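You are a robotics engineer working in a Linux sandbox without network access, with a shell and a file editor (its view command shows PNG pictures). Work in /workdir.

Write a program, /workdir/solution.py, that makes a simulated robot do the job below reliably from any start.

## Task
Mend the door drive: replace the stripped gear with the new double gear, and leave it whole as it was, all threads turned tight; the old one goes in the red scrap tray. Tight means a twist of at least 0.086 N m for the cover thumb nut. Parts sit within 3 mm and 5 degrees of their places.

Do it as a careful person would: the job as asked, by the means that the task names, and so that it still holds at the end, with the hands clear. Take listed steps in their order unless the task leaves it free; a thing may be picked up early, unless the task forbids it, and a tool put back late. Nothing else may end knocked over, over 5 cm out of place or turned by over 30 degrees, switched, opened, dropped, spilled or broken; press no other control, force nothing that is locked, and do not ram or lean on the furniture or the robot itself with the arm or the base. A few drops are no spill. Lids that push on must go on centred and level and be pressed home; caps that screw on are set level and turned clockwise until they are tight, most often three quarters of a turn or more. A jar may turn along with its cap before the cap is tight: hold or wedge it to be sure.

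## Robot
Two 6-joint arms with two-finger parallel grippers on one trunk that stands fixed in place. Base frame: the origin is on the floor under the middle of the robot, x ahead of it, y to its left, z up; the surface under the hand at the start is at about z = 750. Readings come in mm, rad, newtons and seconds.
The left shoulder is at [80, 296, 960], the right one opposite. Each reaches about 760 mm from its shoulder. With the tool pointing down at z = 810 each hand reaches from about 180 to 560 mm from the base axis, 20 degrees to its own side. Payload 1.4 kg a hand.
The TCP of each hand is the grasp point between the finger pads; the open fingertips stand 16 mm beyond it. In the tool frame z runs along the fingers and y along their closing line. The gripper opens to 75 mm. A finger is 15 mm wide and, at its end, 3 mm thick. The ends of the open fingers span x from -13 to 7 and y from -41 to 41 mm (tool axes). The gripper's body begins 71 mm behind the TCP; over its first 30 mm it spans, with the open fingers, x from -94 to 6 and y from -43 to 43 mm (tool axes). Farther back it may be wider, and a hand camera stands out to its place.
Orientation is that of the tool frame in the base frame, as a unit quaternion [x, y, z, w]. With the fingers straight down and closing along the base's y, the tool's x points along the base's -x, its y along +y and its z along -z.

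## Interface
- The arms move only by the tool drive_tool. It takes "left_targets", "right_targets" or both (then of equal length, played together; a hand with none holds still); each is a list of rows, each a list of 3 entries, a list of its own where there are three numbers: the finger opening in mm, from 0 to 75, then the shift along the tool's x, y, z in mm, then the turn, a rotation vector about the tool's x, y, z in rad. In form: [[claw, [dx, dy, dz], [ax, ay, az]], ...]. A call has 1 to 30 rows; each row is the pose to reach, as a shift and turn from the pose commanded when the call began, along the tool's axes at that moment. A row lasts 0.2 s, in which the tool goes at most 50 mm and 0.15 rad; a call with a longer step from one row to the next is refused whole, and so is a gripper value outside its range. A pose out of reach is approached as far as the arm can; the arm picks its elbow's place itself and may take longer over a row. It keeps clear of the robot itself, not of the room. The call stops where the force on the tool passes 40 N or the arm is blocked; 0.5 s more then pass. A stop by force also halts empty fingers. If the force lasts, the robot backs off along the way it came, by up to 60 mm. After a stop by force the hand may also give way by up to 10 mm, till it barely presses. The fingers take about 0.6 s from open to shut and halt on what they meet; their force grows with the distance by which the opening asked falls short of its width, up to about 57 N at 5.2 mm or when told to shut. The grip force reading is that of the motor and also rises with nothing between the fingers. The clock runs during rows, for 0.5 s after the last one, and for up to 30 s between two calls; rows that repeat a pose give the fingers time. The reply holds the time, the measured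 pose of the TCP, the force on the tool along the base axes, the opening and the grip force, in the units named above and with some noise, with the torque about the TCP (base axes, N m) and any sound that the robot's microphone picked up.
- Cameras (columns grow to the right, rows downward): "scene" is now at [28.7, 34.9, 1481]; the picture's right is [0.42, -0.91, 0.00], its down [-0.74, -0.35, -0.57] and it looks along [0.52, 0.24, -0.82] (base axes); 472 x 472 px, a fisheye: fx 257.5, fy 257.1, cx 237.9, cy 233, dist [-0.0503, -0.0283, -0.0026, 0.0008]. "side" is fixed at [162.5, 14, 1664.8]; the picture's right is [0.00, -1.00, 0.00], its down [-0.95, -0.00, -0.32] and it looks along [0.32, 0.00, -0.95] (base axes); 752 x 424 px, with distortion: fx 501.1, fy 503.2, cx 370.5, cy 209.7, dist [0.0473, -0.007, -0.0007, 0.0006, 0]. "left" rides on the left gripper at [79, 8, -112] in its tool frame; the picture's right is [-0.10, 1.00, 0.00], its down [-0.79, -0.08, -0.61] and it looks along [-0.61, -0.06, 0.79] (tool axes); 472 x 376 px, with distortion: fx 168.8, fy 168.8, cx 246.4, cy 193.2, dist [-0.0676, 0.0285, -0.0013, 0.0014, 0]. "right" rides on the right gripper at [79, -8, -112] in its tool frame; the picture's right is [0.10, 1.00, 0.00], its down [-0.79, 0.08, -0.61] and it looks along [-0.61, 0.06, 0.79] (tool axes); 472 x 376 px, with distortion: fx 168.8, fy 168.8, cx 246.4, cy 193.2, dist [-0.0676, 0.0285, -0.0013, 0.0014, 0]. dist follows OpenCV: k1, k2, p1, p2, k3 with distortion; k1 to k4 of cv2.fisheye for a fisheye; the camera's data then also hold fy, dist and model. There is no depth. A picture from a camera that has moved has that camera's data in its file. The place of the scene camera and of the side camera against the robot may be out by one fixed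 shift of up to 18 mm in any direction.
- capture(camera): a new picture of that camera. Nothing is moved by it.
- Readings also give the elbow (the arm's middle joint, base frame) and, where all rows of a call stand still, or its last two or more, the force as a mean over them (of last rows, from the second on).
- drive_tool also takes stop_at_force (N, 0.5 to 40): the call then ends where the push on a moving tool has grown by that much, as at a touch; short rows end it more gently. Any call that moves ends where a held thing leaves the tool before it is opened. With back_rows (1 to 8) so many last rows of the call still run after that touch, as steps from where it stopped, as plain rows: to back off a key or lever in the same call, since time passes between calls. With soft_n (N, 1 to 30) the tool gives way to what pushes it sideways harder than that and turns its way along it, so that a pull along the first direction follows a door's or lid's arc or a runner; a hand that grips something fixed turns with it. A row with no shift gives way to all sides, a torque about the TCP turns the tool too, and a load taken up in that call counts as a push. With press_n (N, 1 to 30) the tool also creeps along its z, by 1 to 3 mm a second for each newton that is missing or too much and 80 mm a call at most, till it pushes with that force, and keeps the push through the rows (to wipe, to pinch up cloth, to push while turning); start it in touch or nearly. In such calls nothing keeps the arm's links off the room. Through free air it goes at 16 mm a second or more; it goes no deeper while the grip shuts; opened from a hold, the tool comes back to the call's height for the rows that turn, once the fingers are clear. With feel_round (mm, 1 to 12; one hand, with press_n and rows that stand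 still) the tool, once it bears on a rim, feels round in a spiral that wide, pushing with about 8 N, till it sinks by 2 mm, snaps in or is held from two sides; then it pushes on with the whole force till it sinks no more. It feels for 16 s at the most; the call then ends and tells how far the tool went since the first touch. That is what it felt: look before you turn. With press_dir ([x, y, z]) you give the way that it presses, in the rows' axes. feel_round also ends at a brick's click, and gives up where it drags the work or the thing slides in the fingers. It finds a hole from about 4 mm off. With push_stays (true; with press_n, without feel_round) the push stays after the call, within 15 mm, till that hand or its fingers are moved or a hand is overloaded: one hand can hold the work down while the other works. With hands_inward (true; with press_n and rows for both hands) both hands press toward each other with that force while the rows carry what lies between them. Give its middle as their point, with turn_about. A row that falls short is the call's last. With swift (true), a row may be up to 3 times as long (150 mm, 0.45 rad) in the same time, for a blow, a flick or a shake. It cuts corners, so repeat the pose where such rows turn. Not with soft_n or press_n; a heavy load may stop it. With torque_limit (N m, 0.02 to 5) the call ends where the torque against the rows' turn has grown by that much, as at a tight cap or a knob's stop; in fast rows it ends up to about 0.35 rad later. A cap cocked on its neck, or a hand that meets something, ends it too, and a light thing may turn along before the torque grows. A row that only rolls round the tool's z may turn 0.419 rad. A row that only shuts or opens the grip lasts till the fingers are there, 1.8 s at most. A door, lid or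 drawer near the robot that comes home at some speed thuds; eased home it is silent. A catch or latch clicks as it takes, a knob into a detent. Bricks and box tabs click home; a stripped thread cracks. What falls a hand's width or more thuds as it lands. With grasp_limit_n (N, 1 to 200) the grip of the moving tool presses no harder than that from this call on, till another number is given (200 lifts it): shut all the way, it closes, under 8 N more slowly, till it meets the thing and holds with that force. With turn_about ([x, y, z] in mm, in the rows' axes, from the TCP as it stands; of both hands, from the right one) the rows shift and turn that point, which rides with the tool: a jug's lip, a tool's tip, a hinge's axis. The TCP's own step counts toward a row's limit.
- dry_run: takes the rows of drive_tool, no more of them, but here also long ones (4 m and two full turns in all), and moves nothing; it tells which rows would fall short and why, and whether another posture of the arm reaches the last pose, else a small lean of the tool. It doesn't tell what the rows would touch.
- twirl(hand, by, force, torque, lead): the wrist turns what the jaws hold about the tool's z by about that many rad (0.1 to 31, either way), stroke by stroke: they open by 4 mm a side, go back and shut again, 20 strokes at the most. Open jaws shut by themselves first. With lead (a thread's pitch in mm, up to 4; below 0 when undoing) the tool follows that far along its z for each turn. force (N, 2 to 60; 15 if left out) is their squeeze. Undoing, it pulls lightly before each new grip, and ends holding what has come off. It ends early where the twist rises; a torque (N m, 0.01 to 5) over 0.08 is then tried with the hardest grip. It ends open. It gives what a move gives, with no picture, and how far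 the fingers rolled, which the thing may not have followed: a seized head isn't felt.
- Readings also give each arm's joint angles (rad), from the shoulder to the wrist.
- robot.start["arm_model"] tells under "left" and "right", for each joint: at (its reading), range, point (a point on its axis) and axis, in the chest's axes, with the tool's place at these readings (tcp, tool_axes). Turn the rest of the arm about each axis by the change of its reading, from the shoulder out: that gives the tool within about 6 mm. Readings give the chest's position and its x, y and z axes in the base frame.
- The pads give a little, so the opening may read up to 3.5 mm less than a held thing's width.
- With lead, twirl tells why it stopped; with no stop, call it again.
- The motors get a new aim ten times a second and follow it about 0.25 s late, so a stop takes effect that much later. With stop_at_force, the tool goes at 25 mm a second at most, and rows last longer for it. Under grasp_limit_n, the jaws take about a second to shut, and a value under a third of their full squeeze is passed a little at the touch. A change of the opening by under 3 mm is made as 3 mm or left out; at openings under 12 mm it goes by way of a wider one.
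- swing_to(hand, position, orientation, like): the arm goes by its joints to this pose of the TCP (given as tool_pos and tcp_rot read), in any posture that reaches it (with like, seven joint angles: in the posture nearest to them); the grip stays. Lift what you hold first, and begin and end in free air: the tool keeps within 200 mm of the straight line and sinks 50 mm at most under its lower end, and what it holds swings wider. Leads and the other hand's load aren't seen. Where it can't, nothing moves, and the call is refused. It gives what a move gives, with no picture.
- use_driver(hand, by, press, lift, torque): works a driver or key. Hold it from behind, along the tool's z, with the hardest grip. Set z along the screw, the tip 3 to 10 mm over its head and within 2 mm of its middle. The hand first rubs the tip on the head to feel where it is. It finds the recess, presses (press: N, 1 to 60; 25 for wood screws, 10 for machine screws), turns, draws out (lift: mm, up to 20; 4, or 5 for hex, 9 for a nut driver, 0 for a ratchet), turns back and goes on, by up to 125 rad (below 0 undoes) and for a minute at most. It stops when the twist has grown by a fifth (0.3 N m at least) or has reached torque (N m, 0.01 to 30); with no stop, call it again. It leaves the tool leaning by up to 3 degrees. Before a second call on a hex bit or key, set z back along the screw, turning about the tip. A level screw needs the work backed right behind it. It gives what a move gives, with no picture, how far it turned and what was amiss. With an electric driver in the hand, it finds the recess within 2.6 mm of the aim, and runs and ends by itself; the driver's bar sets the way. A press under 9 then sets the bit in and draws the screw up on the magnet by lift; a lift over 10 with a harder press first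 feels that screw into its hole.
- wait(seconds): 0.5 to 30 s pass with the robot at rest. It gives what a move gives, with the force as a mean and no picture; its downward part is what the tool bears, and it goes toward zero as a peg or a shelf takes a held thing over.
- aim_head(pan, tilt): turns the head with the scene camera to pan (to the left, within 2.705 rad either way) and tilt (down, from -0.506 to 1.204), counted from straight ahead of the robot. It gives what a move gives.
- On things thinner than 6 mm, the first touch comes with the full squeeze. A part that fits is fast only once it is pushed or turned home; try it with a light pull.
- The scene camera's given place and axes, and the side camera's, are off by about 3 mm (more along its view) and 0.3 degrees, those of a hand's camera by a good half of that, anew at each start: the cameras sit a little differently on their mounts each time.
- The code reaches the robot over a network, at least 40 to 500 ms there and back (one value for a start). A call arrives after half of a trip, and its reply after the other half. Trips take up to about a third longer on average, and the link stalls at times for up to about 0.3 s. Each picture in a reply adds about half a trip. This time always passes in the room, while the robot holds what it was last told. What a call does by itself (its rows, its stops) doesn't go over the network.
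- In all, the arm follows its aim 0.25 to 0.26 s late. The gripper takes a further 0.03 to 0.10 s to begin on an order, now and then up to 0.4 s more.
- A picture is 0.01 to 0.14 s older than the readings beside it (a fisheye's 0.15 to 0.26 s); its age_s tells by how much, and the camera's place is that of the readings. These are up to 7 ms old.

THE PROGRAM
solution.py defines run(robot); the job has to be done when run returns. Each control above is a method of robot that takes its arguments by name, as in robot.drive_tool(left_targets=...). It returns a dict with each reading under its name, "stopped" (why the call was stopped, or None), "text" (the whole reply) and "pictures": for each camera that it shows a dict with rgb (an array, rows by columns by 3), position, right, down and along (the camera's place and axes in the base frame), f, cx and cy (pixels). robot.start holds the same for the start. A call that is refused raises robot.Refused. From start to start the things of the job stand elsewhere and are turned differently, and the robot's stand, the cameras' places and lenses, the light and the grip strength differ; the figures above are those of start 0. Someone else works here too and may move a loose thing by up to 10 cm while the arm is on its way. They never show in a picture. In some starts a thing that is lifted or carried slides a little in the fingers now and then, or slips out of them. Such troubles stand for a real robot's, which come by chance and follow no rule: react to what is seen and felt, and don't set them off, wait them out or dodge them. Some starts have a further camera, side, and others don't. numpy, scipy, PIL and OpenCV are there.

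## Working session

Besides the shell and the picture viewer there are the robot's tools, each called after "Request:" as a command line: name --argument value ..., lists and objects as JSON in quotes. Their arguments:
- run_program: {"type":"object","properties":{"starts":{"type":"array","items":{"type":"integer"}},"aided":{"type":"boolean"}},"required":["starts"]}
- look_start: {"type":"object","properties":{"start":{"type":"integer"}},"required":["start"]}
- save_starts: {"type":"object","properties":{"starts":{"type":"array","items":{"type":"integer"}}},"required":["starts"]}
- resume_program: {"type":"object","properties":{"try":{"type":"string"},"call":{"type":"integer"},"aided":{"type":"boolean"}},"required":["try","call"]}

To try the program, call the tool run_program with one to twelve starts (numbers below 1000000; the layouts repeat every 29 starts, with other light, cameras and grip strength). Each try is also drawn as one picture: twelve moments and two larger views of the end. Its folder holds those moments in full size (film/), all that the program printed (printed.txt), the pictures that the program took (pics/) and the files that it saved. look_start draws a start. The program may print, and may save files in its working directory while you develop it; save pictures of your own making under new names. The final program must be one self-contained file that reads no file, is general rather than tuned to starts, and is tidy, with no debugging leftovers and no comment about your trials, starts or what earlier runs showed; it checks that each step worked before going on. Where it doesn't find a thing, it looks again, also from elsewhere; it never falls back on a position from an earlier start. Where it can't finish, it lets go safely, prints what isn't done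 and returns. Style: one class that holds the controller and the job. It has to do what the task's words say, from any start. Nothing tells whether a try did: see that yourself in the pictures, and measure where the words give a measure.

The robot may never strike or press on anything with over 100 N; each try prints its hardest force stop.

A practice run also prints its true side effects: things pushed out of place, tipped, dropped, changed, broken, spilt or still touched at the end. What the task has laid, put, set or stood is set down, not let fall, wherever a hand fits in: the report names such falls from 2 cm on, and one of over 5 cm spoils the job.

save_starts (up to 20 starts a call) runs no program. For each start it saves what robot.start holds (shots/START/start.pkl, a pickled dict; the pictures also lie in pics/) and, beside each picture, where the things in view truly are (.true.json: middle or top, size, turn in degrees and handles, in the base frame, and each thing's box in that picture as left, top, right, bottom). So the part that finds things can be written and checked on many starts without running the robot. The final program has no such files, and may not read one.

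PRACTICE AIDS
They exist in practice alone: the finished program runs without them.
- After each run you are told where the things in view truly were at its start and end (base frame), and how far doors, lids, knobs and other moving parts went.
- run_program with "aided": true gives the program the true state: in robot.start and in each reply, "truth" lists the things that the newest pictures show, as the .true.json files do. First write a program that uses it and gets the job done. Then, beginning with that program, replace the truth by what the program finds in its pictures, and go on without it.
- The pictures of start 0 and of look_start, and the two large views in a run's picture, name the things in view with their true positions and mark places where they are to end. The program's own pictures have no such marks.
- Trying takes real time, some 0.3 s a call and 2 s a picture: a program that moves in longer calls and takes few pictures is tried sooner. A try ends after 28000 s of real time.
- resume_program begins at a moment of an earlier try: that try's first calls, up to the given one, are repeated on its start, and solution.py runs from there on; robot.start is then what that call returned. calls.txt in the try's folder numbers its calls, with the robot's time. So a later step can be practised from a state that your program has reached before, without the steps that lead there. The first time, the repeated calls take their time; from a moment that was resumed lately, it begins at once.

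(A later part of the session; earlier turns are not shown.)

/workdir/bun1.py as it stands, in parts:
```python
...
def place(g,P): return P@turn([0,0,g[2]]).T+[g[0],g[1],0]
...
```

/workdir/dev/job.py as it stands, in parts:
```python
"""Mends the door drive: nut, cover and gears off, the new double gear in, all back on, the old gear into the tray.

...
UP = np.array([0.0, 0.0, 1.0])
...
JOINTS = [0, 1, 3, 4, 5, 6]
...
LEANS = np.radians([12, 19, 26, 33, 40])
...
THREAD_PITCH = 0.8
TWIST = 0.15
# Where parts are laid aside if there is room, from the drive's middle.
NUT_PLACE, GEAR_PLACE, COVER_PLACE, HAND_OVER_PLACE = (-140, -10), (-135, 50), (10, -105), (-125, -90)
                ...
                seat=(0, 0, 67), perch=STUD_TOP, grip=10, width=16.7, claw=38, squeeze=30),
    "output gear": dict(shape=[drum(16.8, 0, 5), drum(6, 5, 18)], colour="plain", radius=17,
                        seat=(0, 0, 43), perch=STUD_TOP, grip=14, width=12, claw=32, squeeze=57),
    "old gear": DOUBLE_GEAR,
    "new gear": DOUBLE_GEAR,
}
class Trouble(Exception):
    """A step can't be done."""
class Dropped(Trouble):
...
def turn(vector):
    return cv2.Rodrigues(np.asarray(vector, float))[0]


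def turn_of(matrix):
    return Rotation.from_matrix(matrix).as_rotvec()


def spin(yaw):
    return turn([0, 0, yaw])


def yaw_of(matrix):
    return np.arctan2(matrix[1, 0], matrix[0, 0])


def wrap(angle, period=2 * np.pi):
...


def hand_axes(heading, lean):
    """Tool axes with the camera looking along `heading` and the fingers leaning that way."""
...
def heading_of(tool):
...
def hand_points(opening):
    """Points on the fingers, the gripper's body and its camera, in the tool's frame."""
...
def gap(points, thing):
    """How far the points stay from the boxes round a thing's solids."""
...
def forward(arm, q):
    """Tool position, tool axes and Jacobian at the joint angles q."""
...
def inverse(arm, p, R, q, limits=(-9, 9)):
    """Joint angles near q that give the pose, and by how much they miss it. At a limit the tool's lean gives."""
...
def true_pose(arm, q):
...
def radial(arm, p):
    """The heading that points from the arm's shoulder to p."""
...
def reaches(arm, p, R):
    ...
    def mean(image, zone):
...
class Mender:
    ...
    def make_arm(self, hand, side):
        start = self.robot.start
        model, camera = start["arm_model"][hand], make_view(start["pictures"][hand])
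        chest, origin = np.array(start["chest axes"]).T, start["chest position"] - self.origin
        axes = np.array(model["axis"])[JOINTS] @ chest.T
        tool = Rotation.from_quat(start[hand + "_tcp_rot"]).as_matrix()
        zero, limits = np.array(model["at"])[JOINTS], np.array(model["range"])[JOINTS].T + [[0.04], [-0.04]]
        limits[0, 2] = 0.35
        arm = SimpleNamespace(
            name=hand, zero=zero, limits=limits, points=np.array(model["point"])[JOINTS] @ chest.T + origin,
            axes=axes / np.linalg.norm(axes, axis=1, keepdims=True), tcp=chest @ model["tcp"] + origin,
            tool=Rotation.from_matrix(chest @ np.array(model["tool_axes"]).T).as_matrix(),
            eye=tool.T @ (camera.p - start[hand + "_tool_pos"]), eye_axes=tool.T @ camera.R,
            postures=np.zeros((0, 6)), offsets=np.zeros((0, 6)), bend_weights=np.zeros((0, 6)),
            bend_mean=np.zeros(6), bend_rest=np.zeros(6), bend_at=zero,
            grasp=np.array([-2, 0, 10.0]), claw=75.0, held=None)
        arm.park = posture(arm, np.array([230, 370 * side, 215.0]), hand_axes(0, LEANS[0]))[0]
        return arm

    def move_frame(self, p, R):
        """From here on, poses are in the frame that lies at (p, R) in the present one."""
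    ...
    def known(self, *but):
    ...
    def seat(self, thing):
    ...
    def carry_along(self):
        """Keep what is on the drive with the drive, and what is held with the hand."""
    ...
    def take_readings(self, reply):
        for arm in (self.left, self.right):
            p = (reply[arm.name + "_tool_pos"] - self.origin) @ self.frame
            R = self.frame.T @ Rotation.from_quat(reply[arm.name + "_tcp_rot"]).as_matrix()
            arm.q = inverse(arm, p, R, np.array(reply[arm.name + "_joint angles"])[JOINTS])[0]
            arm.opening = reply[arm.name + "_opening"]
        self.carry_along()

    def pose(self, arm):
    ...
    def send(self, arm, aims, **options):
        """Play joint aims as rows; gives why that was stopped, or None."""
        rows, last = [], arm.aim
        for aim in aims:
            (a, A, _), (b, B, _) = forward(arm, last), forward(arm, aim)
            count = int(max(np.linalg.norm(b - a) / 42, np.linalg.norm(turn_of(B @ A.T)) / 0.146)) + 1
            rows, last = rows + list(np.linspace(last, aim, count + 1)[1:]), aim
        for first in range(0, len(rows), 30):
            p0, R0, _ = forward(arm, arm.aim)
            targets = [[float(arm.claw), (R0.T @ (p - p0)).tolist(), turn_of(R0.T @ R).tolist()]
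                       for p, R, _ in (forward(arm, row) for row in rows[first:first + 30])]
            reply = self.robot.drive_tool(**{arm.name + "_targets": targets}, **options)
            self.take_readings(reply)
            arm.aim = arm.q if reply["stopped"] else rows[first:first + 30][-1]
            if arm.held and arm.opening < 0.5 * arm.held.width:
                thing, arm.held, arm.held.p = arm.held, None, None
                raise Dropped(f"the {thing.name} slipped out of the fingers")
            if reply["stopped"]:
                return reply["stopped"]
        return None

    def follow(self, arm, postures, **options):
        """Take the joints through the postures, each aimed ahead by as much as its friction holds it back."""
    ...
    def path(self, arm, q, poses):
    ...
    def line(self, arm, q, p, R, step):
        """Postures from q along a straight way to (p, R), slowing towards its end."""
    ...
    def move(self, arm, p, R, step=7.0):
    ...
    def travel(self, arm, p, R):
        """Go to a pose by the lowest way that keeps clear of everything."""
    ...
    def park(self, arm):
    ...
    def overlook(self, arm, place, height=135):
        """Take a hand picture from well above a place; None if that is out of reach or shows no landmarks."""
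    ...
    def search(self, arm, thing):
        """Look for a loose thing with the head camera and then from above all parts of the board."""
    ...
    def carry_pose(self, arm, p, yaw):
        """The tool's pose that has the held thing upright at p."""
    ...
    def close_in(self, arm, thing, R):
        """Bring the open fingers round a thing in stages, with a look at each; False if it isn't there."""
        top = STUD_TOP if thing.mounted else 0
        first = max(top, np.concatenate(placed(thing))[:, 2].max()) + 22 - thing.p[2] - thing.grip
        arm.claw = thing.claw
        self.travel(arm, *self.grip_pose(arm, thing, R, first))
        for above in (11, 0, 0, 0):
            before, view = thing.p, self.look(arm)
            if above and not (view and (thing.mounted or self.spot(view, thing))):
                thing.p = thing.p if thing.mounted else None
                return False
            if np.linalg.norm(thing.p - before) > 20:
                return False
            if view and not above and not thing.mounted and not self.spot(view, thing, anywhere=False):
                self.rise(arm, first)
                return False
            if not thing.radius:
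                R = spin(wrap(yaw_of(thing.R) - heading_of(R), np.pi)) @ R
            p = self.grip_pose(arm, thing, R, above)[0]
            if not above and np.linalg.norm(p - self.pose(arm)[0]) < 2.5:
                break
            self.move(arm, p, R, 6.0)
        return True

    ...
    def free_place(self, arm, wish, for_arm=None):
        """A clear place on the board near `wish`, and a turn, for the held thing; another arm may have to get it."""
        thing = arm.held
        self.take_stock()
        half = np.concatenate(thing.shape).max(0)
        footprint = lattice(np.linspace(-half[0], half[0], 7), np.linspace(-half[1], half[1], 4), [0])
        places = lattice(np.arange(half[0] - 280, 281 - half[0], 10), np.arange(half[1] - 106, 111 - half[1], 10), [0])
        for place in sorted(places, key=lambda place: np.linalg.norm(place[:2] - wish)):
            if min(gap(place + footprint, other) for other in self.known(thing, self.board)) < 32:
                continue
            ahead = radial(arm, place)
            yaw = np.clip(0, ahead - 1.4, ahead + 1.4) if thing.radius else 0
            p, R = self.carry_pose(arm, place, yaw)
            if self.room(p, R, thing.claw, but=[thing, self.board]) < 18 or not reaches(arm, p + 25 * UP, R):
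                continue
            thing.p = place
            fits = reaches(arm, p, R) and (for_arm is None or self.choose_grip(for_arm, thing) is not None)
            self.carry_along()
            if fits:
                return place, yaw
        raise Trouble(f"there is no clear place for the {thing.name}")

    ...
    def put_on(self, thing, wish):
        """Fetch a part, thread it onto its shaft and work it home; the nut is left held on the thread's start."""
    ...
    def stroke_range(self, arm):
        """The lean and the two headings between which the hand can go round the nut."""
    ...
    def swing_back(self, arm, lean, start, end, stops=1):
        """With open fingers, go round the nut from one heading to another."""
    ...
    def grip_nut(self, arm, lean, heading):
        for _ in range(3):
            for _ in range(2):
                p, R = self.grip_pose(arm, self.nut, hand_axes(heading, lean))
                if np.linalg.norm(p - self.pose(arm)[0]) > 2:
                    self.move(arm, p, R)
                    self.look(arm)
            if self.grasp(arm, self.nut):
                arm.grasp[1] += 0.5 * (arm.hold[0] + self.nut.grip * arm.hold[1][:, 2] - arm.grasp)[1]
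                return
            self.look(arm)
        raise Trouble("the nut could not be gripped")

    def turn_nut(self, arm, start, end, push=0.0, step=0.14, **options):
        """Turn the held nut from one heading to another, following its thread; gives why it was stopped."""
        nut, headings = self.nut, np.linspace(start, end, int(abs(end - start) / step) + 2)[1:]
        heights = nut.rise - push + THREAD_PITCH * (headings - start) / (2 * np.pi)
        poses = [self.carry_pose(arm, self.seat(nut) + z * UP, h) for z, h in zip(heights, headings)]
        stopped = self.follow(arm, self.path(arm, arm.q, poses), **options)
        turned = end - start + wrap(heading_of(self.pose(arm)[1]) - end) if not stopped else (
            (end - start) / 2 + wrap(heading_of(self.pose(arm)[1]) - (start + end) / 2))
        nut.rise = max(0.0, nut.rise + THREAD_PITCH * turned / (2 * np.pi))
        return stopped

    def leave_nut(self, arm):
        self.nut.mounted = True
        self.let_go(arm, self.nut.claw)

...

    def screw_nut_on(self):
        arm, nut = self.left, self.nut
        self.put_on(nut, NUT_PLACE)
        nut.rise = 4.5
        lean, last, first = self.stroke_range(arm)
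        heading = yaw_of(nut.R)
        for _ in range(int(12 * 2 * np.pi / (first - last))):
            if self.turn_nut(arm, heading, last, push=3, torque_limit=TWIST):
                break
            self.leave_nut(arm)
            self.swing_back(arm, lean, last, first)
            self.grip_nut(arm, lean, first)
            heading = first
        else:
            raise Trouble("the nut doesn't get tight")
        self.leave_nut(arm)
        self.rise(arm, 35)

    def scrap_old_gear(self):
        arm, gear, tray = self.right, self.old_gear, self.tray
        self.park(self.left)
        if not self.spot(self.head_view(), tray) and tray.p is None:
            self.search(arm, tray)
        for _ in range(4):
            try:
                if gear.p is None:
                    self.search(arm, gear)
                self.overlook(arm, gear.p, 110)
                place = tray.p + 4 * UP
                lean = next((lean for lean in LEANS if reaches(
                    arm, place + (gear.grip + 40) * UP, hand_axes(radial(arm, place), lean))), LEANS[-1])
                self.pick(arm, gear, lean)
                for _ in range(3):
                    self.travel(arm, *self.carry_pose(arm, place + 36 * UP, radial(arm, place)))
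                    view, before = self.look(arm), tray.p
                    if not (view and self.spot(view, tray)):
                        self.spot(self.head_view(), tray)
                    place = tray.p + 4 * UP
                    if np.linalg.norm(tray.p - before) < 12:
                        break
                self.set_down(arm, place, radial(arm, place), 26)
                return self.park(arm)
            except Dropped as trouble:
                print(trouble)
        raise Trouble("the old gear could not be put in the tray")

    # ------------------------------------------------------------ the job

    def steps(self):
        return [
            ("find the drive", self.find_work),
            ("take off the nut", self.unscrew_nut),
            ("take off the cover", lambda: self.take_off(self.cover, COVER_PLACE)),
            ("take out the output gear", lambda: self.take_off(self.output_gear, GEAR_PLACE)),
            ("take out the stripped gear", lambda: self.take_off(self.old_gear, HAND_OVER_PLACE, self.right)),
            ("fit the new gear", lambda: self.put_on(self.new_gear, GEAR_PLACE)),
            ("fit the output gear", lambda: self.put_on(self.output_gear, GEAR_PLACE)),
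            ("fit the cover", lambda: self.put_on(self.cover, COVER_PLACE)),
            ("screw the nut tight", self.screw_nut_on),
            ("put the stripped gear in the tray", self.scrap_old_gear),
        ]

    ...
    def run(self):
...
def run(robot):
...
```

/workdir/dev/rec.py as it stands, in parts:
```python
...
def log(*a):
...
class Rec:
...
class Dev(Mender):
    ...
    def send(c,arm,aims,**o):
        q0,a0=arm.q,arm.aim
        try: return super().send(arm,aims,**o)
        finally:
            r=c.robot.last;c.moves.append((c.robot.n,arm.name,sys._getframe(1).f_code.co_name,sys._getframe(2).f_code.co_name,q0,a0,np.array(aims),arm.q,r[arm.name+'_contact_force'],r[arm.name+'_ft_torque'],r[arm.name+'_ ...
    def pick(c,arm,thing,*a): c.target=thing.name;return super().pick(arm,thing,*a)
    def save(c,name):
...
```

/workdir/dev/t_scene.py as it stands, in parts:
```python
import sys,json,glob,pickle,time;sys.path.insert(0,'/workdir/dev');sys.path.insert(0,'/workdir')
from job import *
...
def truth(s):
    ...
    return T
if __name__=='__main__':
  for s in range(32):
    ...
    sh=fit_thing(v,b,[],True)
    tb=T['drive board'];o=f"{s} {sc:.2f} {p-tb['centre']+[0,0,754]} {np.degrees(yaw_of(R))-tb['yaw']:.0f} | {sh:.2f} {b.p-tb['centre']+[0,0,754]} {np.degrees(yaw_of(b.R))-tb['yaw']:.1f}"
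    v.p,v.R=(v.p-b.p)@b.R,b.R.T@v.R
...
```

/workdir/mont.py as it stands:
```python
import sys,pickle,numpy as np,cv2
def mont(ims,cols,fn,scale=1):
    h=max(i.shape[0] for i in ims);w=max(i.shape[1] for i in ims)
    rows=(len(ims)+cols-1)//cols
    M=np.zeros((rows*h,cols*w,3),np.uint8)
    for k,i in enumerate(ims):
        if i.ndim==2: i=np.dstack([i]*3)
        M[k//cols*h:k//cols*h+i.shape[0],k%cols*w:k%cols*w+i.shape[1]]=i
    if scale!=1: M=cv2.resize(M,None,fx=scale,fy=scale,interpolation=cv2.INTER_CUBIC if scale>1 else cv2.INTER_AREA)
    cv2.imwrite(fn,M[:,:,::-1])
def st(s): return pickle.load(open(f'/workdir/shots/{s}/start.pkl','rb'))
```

```bash
cd /workdir/dev; python - <<'E'
s=open('job.py').read()
s=s.replace("TWIST = 0.15\n","TWIST = 0.1\n")
s=s.replace('''            arm.opening = reply[arm.name + "_opening"]
''','''            arm.opening = reply[arm.name + "_opening"]
            arm.twist = -reply[arm.name + "_ft_torque"][2]
''').replace('arm.twist = -reply[arm.name + "_ft_torque"][2]','arm.twist = -R[:, 2] @ self.frame.T @ reply[arm.name + "_ft_torque"]')
a=s.index('    def turn_nut');b=s.index('    def leave_nut')
s=s[:a]+'''    def turn_nut(self, arm, start, end, push=0.0, step=0.14, **options):
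        """Turn the held nut from one heading to another, following its thread; gives the heading reached."""
        nut, headings = self.nut, np.linspace(start, end, int(abs(end - start) / step) + 2)[1:]
        heights = nut.rise - push + THREAD_PITCH * (headings - start) / (2 * np.pi)
        poses = [self.carry_pose(arm, self.seat(nut) + z * UP, h) for z, h in zip(heights, headings)]
        if self.follow(arm, self.path(arm, arm.q, poses), **options):
            end = (start + end) / 2 + wrap(heading_of(self.pose(arm)[1]) - (start + end) / 2)
        nut.rise = max(0.0, nut.rise + THREAD_PITCH * (end - start) / (2 * np.pi))
        return end

'''+s[b:]
a=s.index('    def screw_nut_on');b=s.index('    def scrap_old_gear')
s=s[:a]+'''    def tighten(self, arm, heading, friction):
        """Turn on in small steps with the hardest grip; gives the twist that is left, and the heading reached."""
        twists = [0.0]
        for _ in range(4):
            heading = self.turn_nut(arm, heading, heading - 0.08, push=1, step=0.03, grasp_limit_n=57)
            readings = [arm.twist]
            for _ in range(3):
                self.take_readings(self.robot.wait(seconds=0.5))
                readings.append(arm.twist)
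            twists.append(np.mean(readings) - friction)
            if min(twists[-2:]) > TWIST or twists[-1] > 1.5 * TWIST:
                return twists[-1], heading
        return min(twists[-2:]), heading

    def screw_nut_on(self):
        arm, nut = self.left, self.nut
        self.put_on(nut, NUT_PLACE)
        nut.rise = 4.5
        lean, last, first = self.stroke_range(arm)
        heading, last = self.turn_nut(arm, yaw_of(nut.R), first, push=2), last + 0.3
        nut.rise, turned, frictions = 4.5, 0.0, [0.06]
        for _ in range(int(14 * 2 * np.pi / (first - last))):
            before, heading = heading, self.turn_nut(arm, heading, last, push=3, torque_limit=TWIST)
            if heading != last or arm.twist > np.median(frictions) + 0.07:
                twist, heading = self.tighten(arm, heading, np.median(frictions))
                if twist > TWIST:
                    break
            else:
                frictions.append(arm.twist)
            turned += before - heading
            self.leave_nut(arm)
            self.swing_back(arm, lean, heading, first)
            self.grip_nut(arm, lean, first)
            heading = first
        else:
            raise Trouble("the nut doesn't get tight")
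        print(f"The nut took {(turned + before - heading) / (2 * np.pi):.1f} turns and a twist of {twist:.2f} N m.")
        self.leave_nut(arm)
        self.rise(arm, 35)

'''+s[b:]
s=s.replace("if np.linalg.norm(p - self.pose(arm)[0]) > 2:\n                    self.move(arm, p, R)","if np.linalg.norm(p - self.pose(arm)[0]) > 2.8:\n                    self.move(arm, p, R)")
s=s.replace("np.linalg.norm(p - self.pose(arm)[0]) < 2.5:","np.linalg.norm(p - self.pose(arm)[0]) < 2.8:")
open('job.py','w').write(s)
E
cat > mock.py <<'E'
import sys,time,traceback;sys.path.insert(0,'/workdir/dev');sys.path.insert(0,'/workdir')
from job import *
from mont import st
from t_scene import truth
np.set_printoptions(precision=1,suppress=True,linewidth=200)
class Robot:
    class Refused(Exception): pass
    def __init__(s,n):
        s.start=st(n);s.t=0;s.calls=0;s.short=[];s.minroom={}
    def reply(s):
        r={'stopped':None}
        for a in (s.c.left,s.c.right):
            q=s.q[a.name];p,R,_=forward(a,q);j=np.zeros(7);j[JOINTS]=q
            r[a.name+'_tool_pos']=s.c.frame@p+s.c.origin;r[a.name+'_tcp_rot']=Rotation.from_matrix(s.c.frame@R).as_quat();r[a.name+'_joint angles']=j
            r[a.name+'_opening']=s.op[a.name];r[a.name+'_ft_torque']=np.array([0,0,s.c.tq]);r[a.name+'_contact_force']=np.zeros(3)
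        return r
    def drive_tool(s,**k):
        s.calls+=1
        for a in (s.c.left,s.c.right):
            rows=k.get(a.name+'_targets')
            if not rows: continue
            assert 1<=len(rows)<=30
            p0,R0,_=forward(a,s.q[a.name]);ld,lr=np.zeros(3),np.eye(3)
            for claw,d,r in rows:
                assert 0<=claw<=75 and np.linalg.norm(d-ld)<50 and np.linalg.norm(turn_of(turn(r)@lr.T))<.15,(claw,d-ld,np.linalg.norm(turn_of(turn(r)@lr.T)))
                ld,lr=np.array(d),turn(r)
                s.q[a.name],miss=inverse(a,p0+R0@d,R0@turn(r),s.q[a.name],a.limits+[[-.04],[.04]])
                if miss>1: s.short.append((s.c.step,round(miss,1)))
                s.op[a.name]=claw if claw else s.c.width
                if s.c.board.p is not None:
                    p,R,_=forward(a,s.q[a.name]);pts=hand_points(s.op[a.name])@R.T+p
                    for t in s.c.known(a.held,s.c.target):
                        g=gap(pts,t) if t.name!='board' else pts[:,2].min()
                        key=(s.c.step[:18],t.name);s.minroom[key]=min(s.minroom.get(key,99),g)
                    key=(s.c.step[:18],'leaflet');s.minroom[key]=min(s.minroom.get(key,99),.8*(140+.7*pts[:,2]-pts[:,1]).min())
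            s.t+=.2*len(rows)+.8
        return s.reply()
    def wait(s,seconds): s.t+=seconds+.6;return s.reply()
    def aim_head(s,**k): pass
class Mock(Mender):
    tq=0;width=0;step='';target=None;turns=0
    def __init__(c,n):
        r=Robot(n);r.c=c;super().__init__(r);r.q={a.name:a.q for a in(c.left,c.right)};r.op={'left':75,'right':75}
        T=truth(n);b=T['drive board'];c.B=(np.array(b['centre'])+[0,0,4-758],spin(np.radians(b['yaw'])))
        c.true={'tray':np.array([205,62,0.]),'new gear':((np.array(T['double gear']['centre'])-b['centre'])@c.B[1])*[1,1,0]};c.notes=[]
    def find_work(c):
        for arm in (c.right,c.left): c.follow(arm,c.line(arm,arm.q,*true_pose(arm,arm.park),40))
        c.move_frame(*c.B);c.board.p=np.zeros(3);c.drive.p=np.array([0,30,0.])
        for t in (c.things['works'],c.old_gear,c.output_gear,c.cover,c.nut): t.mounted=True
        c.carry_along();c.tray.p=c.true['tray'];c.new_gear.p=c.true['new gear']
    def look(c,arm,in_touch=False): c.robot.t+=.2;c.carry_along();return SimpleNamespace()
    def head_view(c): return SimpleNamespace()
    def spot(c,view,thing,*a,**k): return True
    def check_hold(c,*a,**k): return True
    def squeeze(c,arm,f): c.width=c.target.width;super().squeeze(arm,f)
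    def close_in(c,arm,thing,R):
        c.target=thing;c.notes.append('%s h%.1f l%.0f'%(thing.name[:3],heading_of(R),np.degrees(np.arccos(-R[2,2]))));return super().close_in(arm,thing,R)
    def set_down(c,arm,place,yaw,*a): c.notes.append('@%.0f,%.0f'%tuple(place[:2]));return super().set_down(arm,place,yaw,*a)
    def turn_nut(c,arm,a,b,*x,**k):
        c.turns+=b-a
        if c.step.startswith('screw') and c.turns<0: c.tq=.25
        return super().turn_nut(arm,a,b,*x,**k)
    def rise(c,arm,by):
        if by==6 and c.turns<6*2*np.pi: by=1
        return super().rise(arm,by)
    def steps(c):
        def w(n,f):
            def g(): c.step=n;f()
            return g
        return [(n,w(n,f)) for n,f in super().steps()]
if __name__=='__main__':
    import io,contextlib
    for n in map(int,sys.argv[1:]):
        t0=time.time();c=Mock(n);o=io.StringIO()
        with contextlib.redirect_stdout(o):
            try: c.run()
            except Exception: print('Stopped',traceback.format_exc())
        r=c.robot;txt=o.getvalue()
        print(n,'t %.0f calls %d cpu %.0f'%(r.t,r.calls,time.time()-t0),'new',c.true['new gear'][:2],' '.join(c.notes))
        if 'Stopped' in txt: print('   ',txt[txt.index('Stopped'):][:1500])
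        if r.short: print('    short',{k:max(m for a,m in r.short if a==k) for k,_ in r.short})
        print('    room',{k:round(float(v),1) for k,v in r.minroom.items() if v<6 and k[1] not in('board','works','drive') and not(k[0] in('take off the nut','screw the nut tigh','take off the cover','fit the cover') and k[1] in('cover','old gear','output gear','new gear') and c.things[k[1]].mounted)},flush=True)
E
python mock.py 0 3
```

```text
0 t 325 calls 128 cpu 5 new [-200.8   84.9] nut h-0.0 l12 @-141,23 cov h-0.0 l12 @8,-79 out h-0.0 l12 @-213,11 old h-0.0 l12 @-131,-57 new h-0.0 l12 out h-0.0 l12 cov h-0.0 l12 nut h-0.0 l12 old h1.9 l33 @205,62
    room {('take off the nut', 'old gear'): 3.3, ('take off the cover', 'old gear'): 5.8, ('take out the outpu', 'old gear'): 5.3, ('fit the output gea', 'new gear'): 0.0, ('put the stripped g', 'tray'): 0.0}
3 t 325 calls 129 cpu 5 new [-140.   -2.] nut h-0.0 l12 @-141,63 cov h-0.0 l12 @8,-79 out h-0.0 l12 @-203,81 old h-0.0 l12 @-121,-77 new h-0.0 l12 out h0.0 l12 cov h-0.0 l12 nut h-0.0 l12 old h2.6 l19 @205,62
    room {('take off the nut', 'old gear'): 2.4, ('take out the outpu', 'old gear'): 2.6, ('fit the output gea', 'new gear'): 0.0, ('put the stripped g', 'tray'): 0.0}
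```

```bash
cd /workdir/dev; (python mock.py 1 2 4 5 6 7 8 9 10 11 12 13 14 15 > /tmp/m1 &  python mock.py 16 17 18 19 20 21 22 23 24 25 26 27 28 > /tmp/m2; wait); cat /tmp/m1 /tmp/m2 | sed "s/('take off the nut', 'old gear'): [0-9.]*,//; s/('take off the cover', 'old gear'): [0-9.]*,//; s/('take out the outpu', 'old gear'): [0-9.]*,//; s/('fit the output gea', 'new gear'): 0.0,//; s/('put the stripped g', 'tray'): 0.0//" | grep -v 'room { *}' | cut -c1-400
```

```text
1 t 324 calls 131 cpu 5 new [-227.   118.1] nut h-0.0 l12 @-141,23 cov h-0.0 l12 @8,-79 out h-0.0 l12 @-143,81 old h-0.0 l12 @-131,-57 new h-0.0 l12 out h-0.0 l12 cov h0.0 l12 nut h-0.0 l12 old h2.0 l19 @205,62
2 t 327 calls 131 cpu 5 new [-183.8   48.1] nut h-0.0 l12 @-131,-7 cov h-0.0 l12 @8,-79 out h-0.0 l12 @-253,81 old h-0.0 l12 @-121,-77 new h-0.0 l12 out h-0.0 l12 cov h0.0 l12 nut h-0.0 l12 old h2.0 l19 @205,62
4 t 325 calls 130 cpu 5 new [-146.4  115.3] nut h-0.0 l12 @-141,23 cov h-0.0 l12 @8,-79 out h-0.0 l12 @-213,71 old h-0.0 l12 @-131,-57 new h-0.0 l12 out h-0.0 l12 cov h-0.0 l12 nut h-0.0 l12 old h1.8 l26 @205,62
5 t 329 calls 130 cpu 5 new [-198.7   44.5] nut h-0.0 l12 @-131,23 cov h-0.0 l12 @8,-79 out h-0.0 l12 @-133,-39 old h-0.0 l12 @-211,-57 new h-0.0 l12 out h-0.0 l12 cov h-0.0 l12 nut h-0.0 l12 old h1.9 l40 @205,62
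6 t 325 calls 130 cpu 5 new [-215.7   36.1] nut h-0.0 l12 @-141,23 cov h-0.0 l12 @8,-79 out h-0.0 l12 @-143,81 old h-0.0 l12 @-131,-57 new h-0.0 l12 out h-0.0 l12 cov h-0.0 l12 nut h-0.0 l12 old h1.8 l40 @205,62
7 t 327 calls 130 cpu 5 new [-183.8   65.1] nut h-0.0 l12 @-131,13 cov h-0.0 l12 @8,-79 out h-0.0 l12 @-203,-9 old h-0.0 l12 @-131,-57 new h-0.0 l12 out h-0.0 l12 cov h-0.0 l12 nut h-0.0 l12 old h1.8 l26 @205,62
8 t 327 calls 131 cpu 5 new [-156.3   44.5] nut h-0.0 l12 @-141,-27 cov h-0.0 l12 @8,-79 out h-0.0 l12 @-223,91 old h-0.0 l12 @-191,-87 new h-0.0 l12 out h-0.0 l12 cov h0.0 l12 nut h-0.0 l12 old h2.1 l19 @205,62
9 t 323 calls 129 cpu 5 new [-50.2 -53. ] nut h-0.0 l12 @-141,23 cov h-0.0 l12 @78,-79 out h-0.0 l12 @-143,81 old h-0.0 l12 @-131,-57 new h-0.0 l12 out h-0.0 l12 cov h0.0 l12 nut h-0.0 l12 old h1.9 l33 @205,62
10 t 331 calls 132 cpu 5 new [-19.1 -58.7] nut h-0.0 l12 @-141,23 cov h-0.0 l12 @-142,-79 out h-0.0 l12 @-143,81 old h-0.0 l12 @-211,3 new h-0.0 l12 out h-0.0 l12 cov h0.0 l12 nut h-0.0 l12 old h2.0 l19 @205,62
11 t 322 calls 128 cpu 5 new [-248.2   58.7] nut h-0.0 l12 @-141,23 cov h-0.0 l12 @8,-79 out h-0.0 l12 @-143,81 old h-0.0 l12 @-131,-57 new h-0.0 l12 out h-0.0 l12 cov h-0.0 l12 nut h-0.0 l12 old h1.9 l33 @205,62
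12 t 322 calls 128 cpu 5 new [-209.3   -7.1] nut h-0.0 l12 @-141,23 cov h-0.0 l12 @8,-79 out h-0.0 l12 @-143,81 old h-0.0 l12 @-131,-57 new h-0.0 l12 out h-0.0 l12 cov h-0.0 l12 nut h-0.0 l12 old h1.9 l33 @205,62
13 t 325 calls 130 cpu 5 new [-108.2  103.9] nut h-0.0 l12 @-141,23 cov h-0.0 l12 @8,-79 out h-0.0 l12 @-183,81 old h-0.0 l12 @-131,-57 new h-0.0 l12 out h-0.0 l12 cov h-0.0 l12 nut h-0.0 l12 old h1.8 l26 @205,62
14 t 326 calls 130 cpu 5 new [-168.3  116. ] nut h-0.0 l12 @-141,23 cov h-0.0 l12 @8,-79 out h-0.0 l12 @-213,41 old h-0.0 l12 @-131,-57 new h-0.0 l12 out h-0.0 l12 cov h-0.0 l12 nut h-0.0 l12 old h1.8 l26 @205,62
15 t 326 calls 130 cpu 5 new [-222.7   17.7] nut h-0.0 l12 @-141,23 cov h-0.0 l12 @8,-79 out h-0.0 l12 @-143,81 old h-0.0 l12 @-131,-57 new h-0.0 l12 out h-0.0 l12 cov h-0.0 l12 nut h-0.0 l12 old h1.8 l40 @205,62
16 t 650 calls 240 cpu 10 new [  2. 117.] nut h-0.0 l12 @-141,23 cov h-0.0 l12 @8,-79 out h-0.0 l12 @-143,81 old h-0.0 l12 @-131,-57 new h0.6 l26 @-211,83 new h0.2 l12 out h0.0 l12 cov h-0.0 l12 nut h0.0 l12 old h2.5 l40 @205,62
17 t 327 calls 132 cpu 5 new [-176.1  -24.7] nut h-0.0 l12 @-131,33 cov h-0.0 l12 @8,-79 out h-0.0 l12 @-143,91 old h-0.0 l12 @-241,-87 new h-0.0 l12 out h-0.0 l12 cov h0.0 l12 nut h-0.0 l12 old h2.2 l19 @205,62
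18 t 327 calls 130 cpu 5 new [  0.7 120.9] nut h-0.0 l12 @-141,23 cov h-0.0 l12 @8,-79 out h-0.0 l12 @-143,81 old h-0.0 l12 @-131,-57 new h-0.0 l12 out h-0.0 l12 cov h-0.0 l12 nut h-0.0 l12 old h1.8 l40 @205,62
    room {  ('fit the new gear', 'leaflet'): 4.9,  }
19 t 326 calls 130 cpu 5 new [-212.   27.] nut h-0.0 l12 @-141,23 cov h-0.0 l12 @8,-79 out h-0.0 l12 @-143,81 old h-0.0 l12 @-131,-57 new h-0.0 l12 out h-0.0 l12 cov h-0.0 l12 nut h-0.0 l12 old h2.6 l12 @205,62
20 t 323 calls 131 cpu 5 new [-195.2  -11.3] nut h-0.0 l12 @-131,23 cov h-0.0 l12 @8,-79 out h-0.0 l12 @-143,81 old h-0.0 l12 @-121,-67 new h-0.0 l12 out h-0.0 l12 cov h0.0 l12 nut h-0.0 l12 old h2.0 l19 @205,62
21 t 324 calls 130 cpu 5 new [-251.    62.9] nut h-0.0 l12 @-141,23 cov h-0.0 l12 @8,-79 out h-0.0 l12 @-143,81 old h-0.0 l12 @-131,-57 new h-0.0 l12 out h-0.0 l12 cov h-0.0 l12 nut h-0.0 l12 old h1.8 l26 @205,62
22 t 326 calls 130 cpu 5 new [-228.   46.] nut h-0.0 l12 @-141,23 cov h-0.0 l12 @8,-79 out h-0.0 l12 @-143,81 old h-0.0 l12 @-131,-57 new h-0.0 l12 out h-0.0 l12 cov h-0.0 l12 nut h-0.0 l12 old h2.6 l12 @205,62
23 t 323 calls 128 cpu 5 new [-127.3   87.7] nut h-0.0 l12 @-141,23 cov h-0.0 l12 @8,-79 out h-0.0 l12 @-203,81 old h-0.0 l12 @-131,-57 new h-0.0 l12 out h-0.0 l12 cov h-0.0 l12 nut h-0.0 l12 old h1.9 l33 @205,62
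24 t 327 calls 130 cpu 5 new [-247.5   75. ] nut h-0.0 l12 @-141,23 cov h-0.0 l12 @8,-79 out h-0.0 l12 @-143,81 old h-0.0 l12 @-131,-57 new h-0.0 l12 out h-0.0 l12 cov h-0.0 l12 nut h-0.0 l12 old h1.8 l40 @205,62
25 t 324 calls 130 cpu 5 new [-216.4  100.4] nut h-0.0 l12 @-141,23 cov h-0.0 l12 @8,-79 out h-0.0 l12 @-143,81 old h-0.0 l12 @-131,-57 new h-0.0 l12 out h-0.0 l12 cov h-0.0 l12 nut h-0.0 l12 old h1.8 l26 @205,62
26 t 621 calls 228 cpu 112 new [ 32. -46.] nut h-0.0 l12 @-141,23 cov h-0.0 l12 @-92,-79 out h-0.0 l12 @-143,91 old h-0.0 l12 @109,-67 new h-0.0 l12 out h0.0 l12 cov h-0.0 l12 nut h0.0 l12 old h2.2 l12 @205,62
27 t 323 calls 130 cpu 5 new [-196.6  -11.3] nut h-0.0 l12 @-131,23 cov h-0.0 l12 @8,-79 out h-0.0 l12 @-143,81 old h-0.0 l12 @-121,-67 new h-0.0 l12 out h-0.0 l12 cov h-0.0 l12 nut h-0.0 l12 old h1.8 l26 @205,62
28 t 325 calls 128 cpu 5 new [-142.1  -26.2] nut h-0.0 l12 @-141,43 cov h-0.0 l12 @8,-79 out h-0.0 l12 @-203,81 old h-0.0 l12 @-211,-77 new h-0.0 l12 out h-0.0 l12 cov h-0.0 l12 nut h-0.0 l12 old h2.0 l33 @205,62
```

```bash
cd /workdir/dev; python - <<'E'
s=open('job.py').read()
a=s.index('    def scrap_old_gear');b=s.index('    # ------------------------------------------------------------ the job\n')
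s=s[:a]+'''    def lay_in_tray(self, arm):
        """Set the held gear down in the tray, leaning it as far as the arm's reach asks."""
        tray, (point, axes) = self.tray, arm.hold
        for _ in range(3):
            ahead = radial(arm, tray.p)
            place = tray.p + spin(ahead) @ [-10, 0, 3]
            for lean in LEANS:
                R = hand_axes(ahead, lean)
                lowest = ((np.concatenate(arm.held.shape) @ axes.T + point) @ R[2]).min()
                arm.hold = R.T @ np.r_[(R @ point)[:2], lowest], R.T @ spin(ahead)
                if reaches(arm, *self.carry_pose(arm, place + 36 * UP, ahead)):
                    break
            self.travel(arm, *self.carry_pose(arm, place + 36 * UP, ahead))
            view, before = self.look(arm), tray.p
            if not (view and self.spot(view, tray)):
                self.spot(self.head_view(), tray)
            if np.linalg.norm(tray.p - before) < 12:
                return self.set_down(arm, place + tray.p - before, ahead, 26)
        raise Trouble("the tray doesn't stay in its place")

    def scrap_old_gear(self):
        arm, gear, tray = self.right, self.old_gear, self.tray
        self.park(self.left)
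        if not self.spot(self.head_view(), tray) and tray.p is None:
            self.search(arm, tray)
        for _ in range(4):
            try:
                if gear.p is not None:
                    self.overlook(arm, gear.p, 110)
                self.pick(arm, gear, LEANS[1])
                self.lay_in_tray(arm)
                return self.park(arm)
            except Dropped as trouble:
                print(trouble)
        raise Trouble("the old gear could not be put in the tray")

'''+s[b:]
s=s.replace('''            if min(gap(place + footprint, other) for other in self.known(thing, self.board)) < 32:
                continue
''','''            if min(gap(place + footprint, other) for other in self.known(thing, self.board)) < 32:
                continue
            if any(np.linalg.norm((place - a.points[0])[:2]) > 560 for a in (arm, for_arm or arm)):
                continue
''')
open('job.py','w').write(s)
s=open('rec.py').read()
s=s.replace("    def pick(c,","""    def turn_nut(c,arm,a,b,*x,**k):
        r=super().turn_nut(arm,a,b,*x,**k);log('    turn %.2f>%.2f got %.2f tw %.3f lag'%(a,b,r,arm.twist),(arm.aim-arm.q)*1e3,'op',arm.opening,'rise %.1f'%c.nut.rise);return r
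    def tighten(c,*a):
        r=super().tighten(*a);log('    tighten',a[1:],r);return r
    def pick(c,""")
open('rec.py','w').write(s)
E
python mock.py 5 16 26 6 | cut -c1-400; cat > ../solution.py <<'E'
import sys;sys.path.insert(0,'/workdir/dev')
from rec import *
def run(robot):
    c=Dev(Rec(robot));c.target='nut';c.run()
E
mkdir -p snap; cp job.py snap/job_014.py
```

```text
5 t 329 calls 130 cpu 6 new [-198.7   44.5] nut h-0.0 l12 @-131,23 cov h-0.0 l12 @8,-79 out h-0.0 l12 @-133,-39 old h-0.0 l12 @-211,-57 new h-0.0 l12 out h-0.0 l12 cov h-0.0 l12 nut h-0.0 l12 old h1.9 l19 @201,53
    room {('take off the nut', 'old gear'): 2.7, ('take out the outpu', 'old gear'): 2.6, ('fit the output gea', 'new gear'): 0.0, ('put the stripped g', 'tray'): 0.0}
16 t 643 calls 238 cpu 10 new [  2. 117.] nut h-0.0 l12 @-141,23 cov h-0.0 l12 @8,-79 out h-0.0 l12 @-143,81 old h-0.0 l12 @129,-57 new h0.6 l26 @-211,83 new h0.2 l12 out h0.0 l12 cov h-0.0 l12 nut h0.0 l12 old h2.2 l19 @209,53
    room {('take off the nut', 'old gear'): 1.9, ('take out the outpu', 'old gear'): 0.0, ('fit the output gea', 'new gear'): 0.0, ('put the stripped g', 'tray'): 0.0}
26 t 622 calls 228 cpu 9 new [ 32. -46.] nut h-0.0 l12 @-141,23 cov h-0.0 l12 @-92,-79 out h-0.0 l12 @-143,91 old h-0.0 l12 @109,-67 new h-0.0 l12 out h0.0 l12 cov h-0.0 l12 nut h0.0 l12 old h2.2 l19 @209,53
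    room {('take off the nut', 'old gear'): 1.9, ('take out the outpu', 'old gear'): 0.0, ('fit the output gea', 'new gear'): 0.0, ('put the stripped g', 'tray'): 0.0}
6 t 326 calls 130 cpu 5 new [-215.7   36.1] nut h-0.0 l12 @-141,23 cov h-0.0 l12 @8,-79 out h-0.0 l12 @-143,81 old h-0.0 l12 @-131,-57 new h-0.0 l12 out h-0.0 l12 cov h-0.0 l12 nut h-0.0 l12 old h1.8 l19 @202,53
    room {('take off the nut', 'old gear'): 3.1, ('take out the outpu', 'old gear'): 3.0, ('fit the output gea', 'new gear'): 0.0, ('put the stripped g', 'tray'): 0.0}
```

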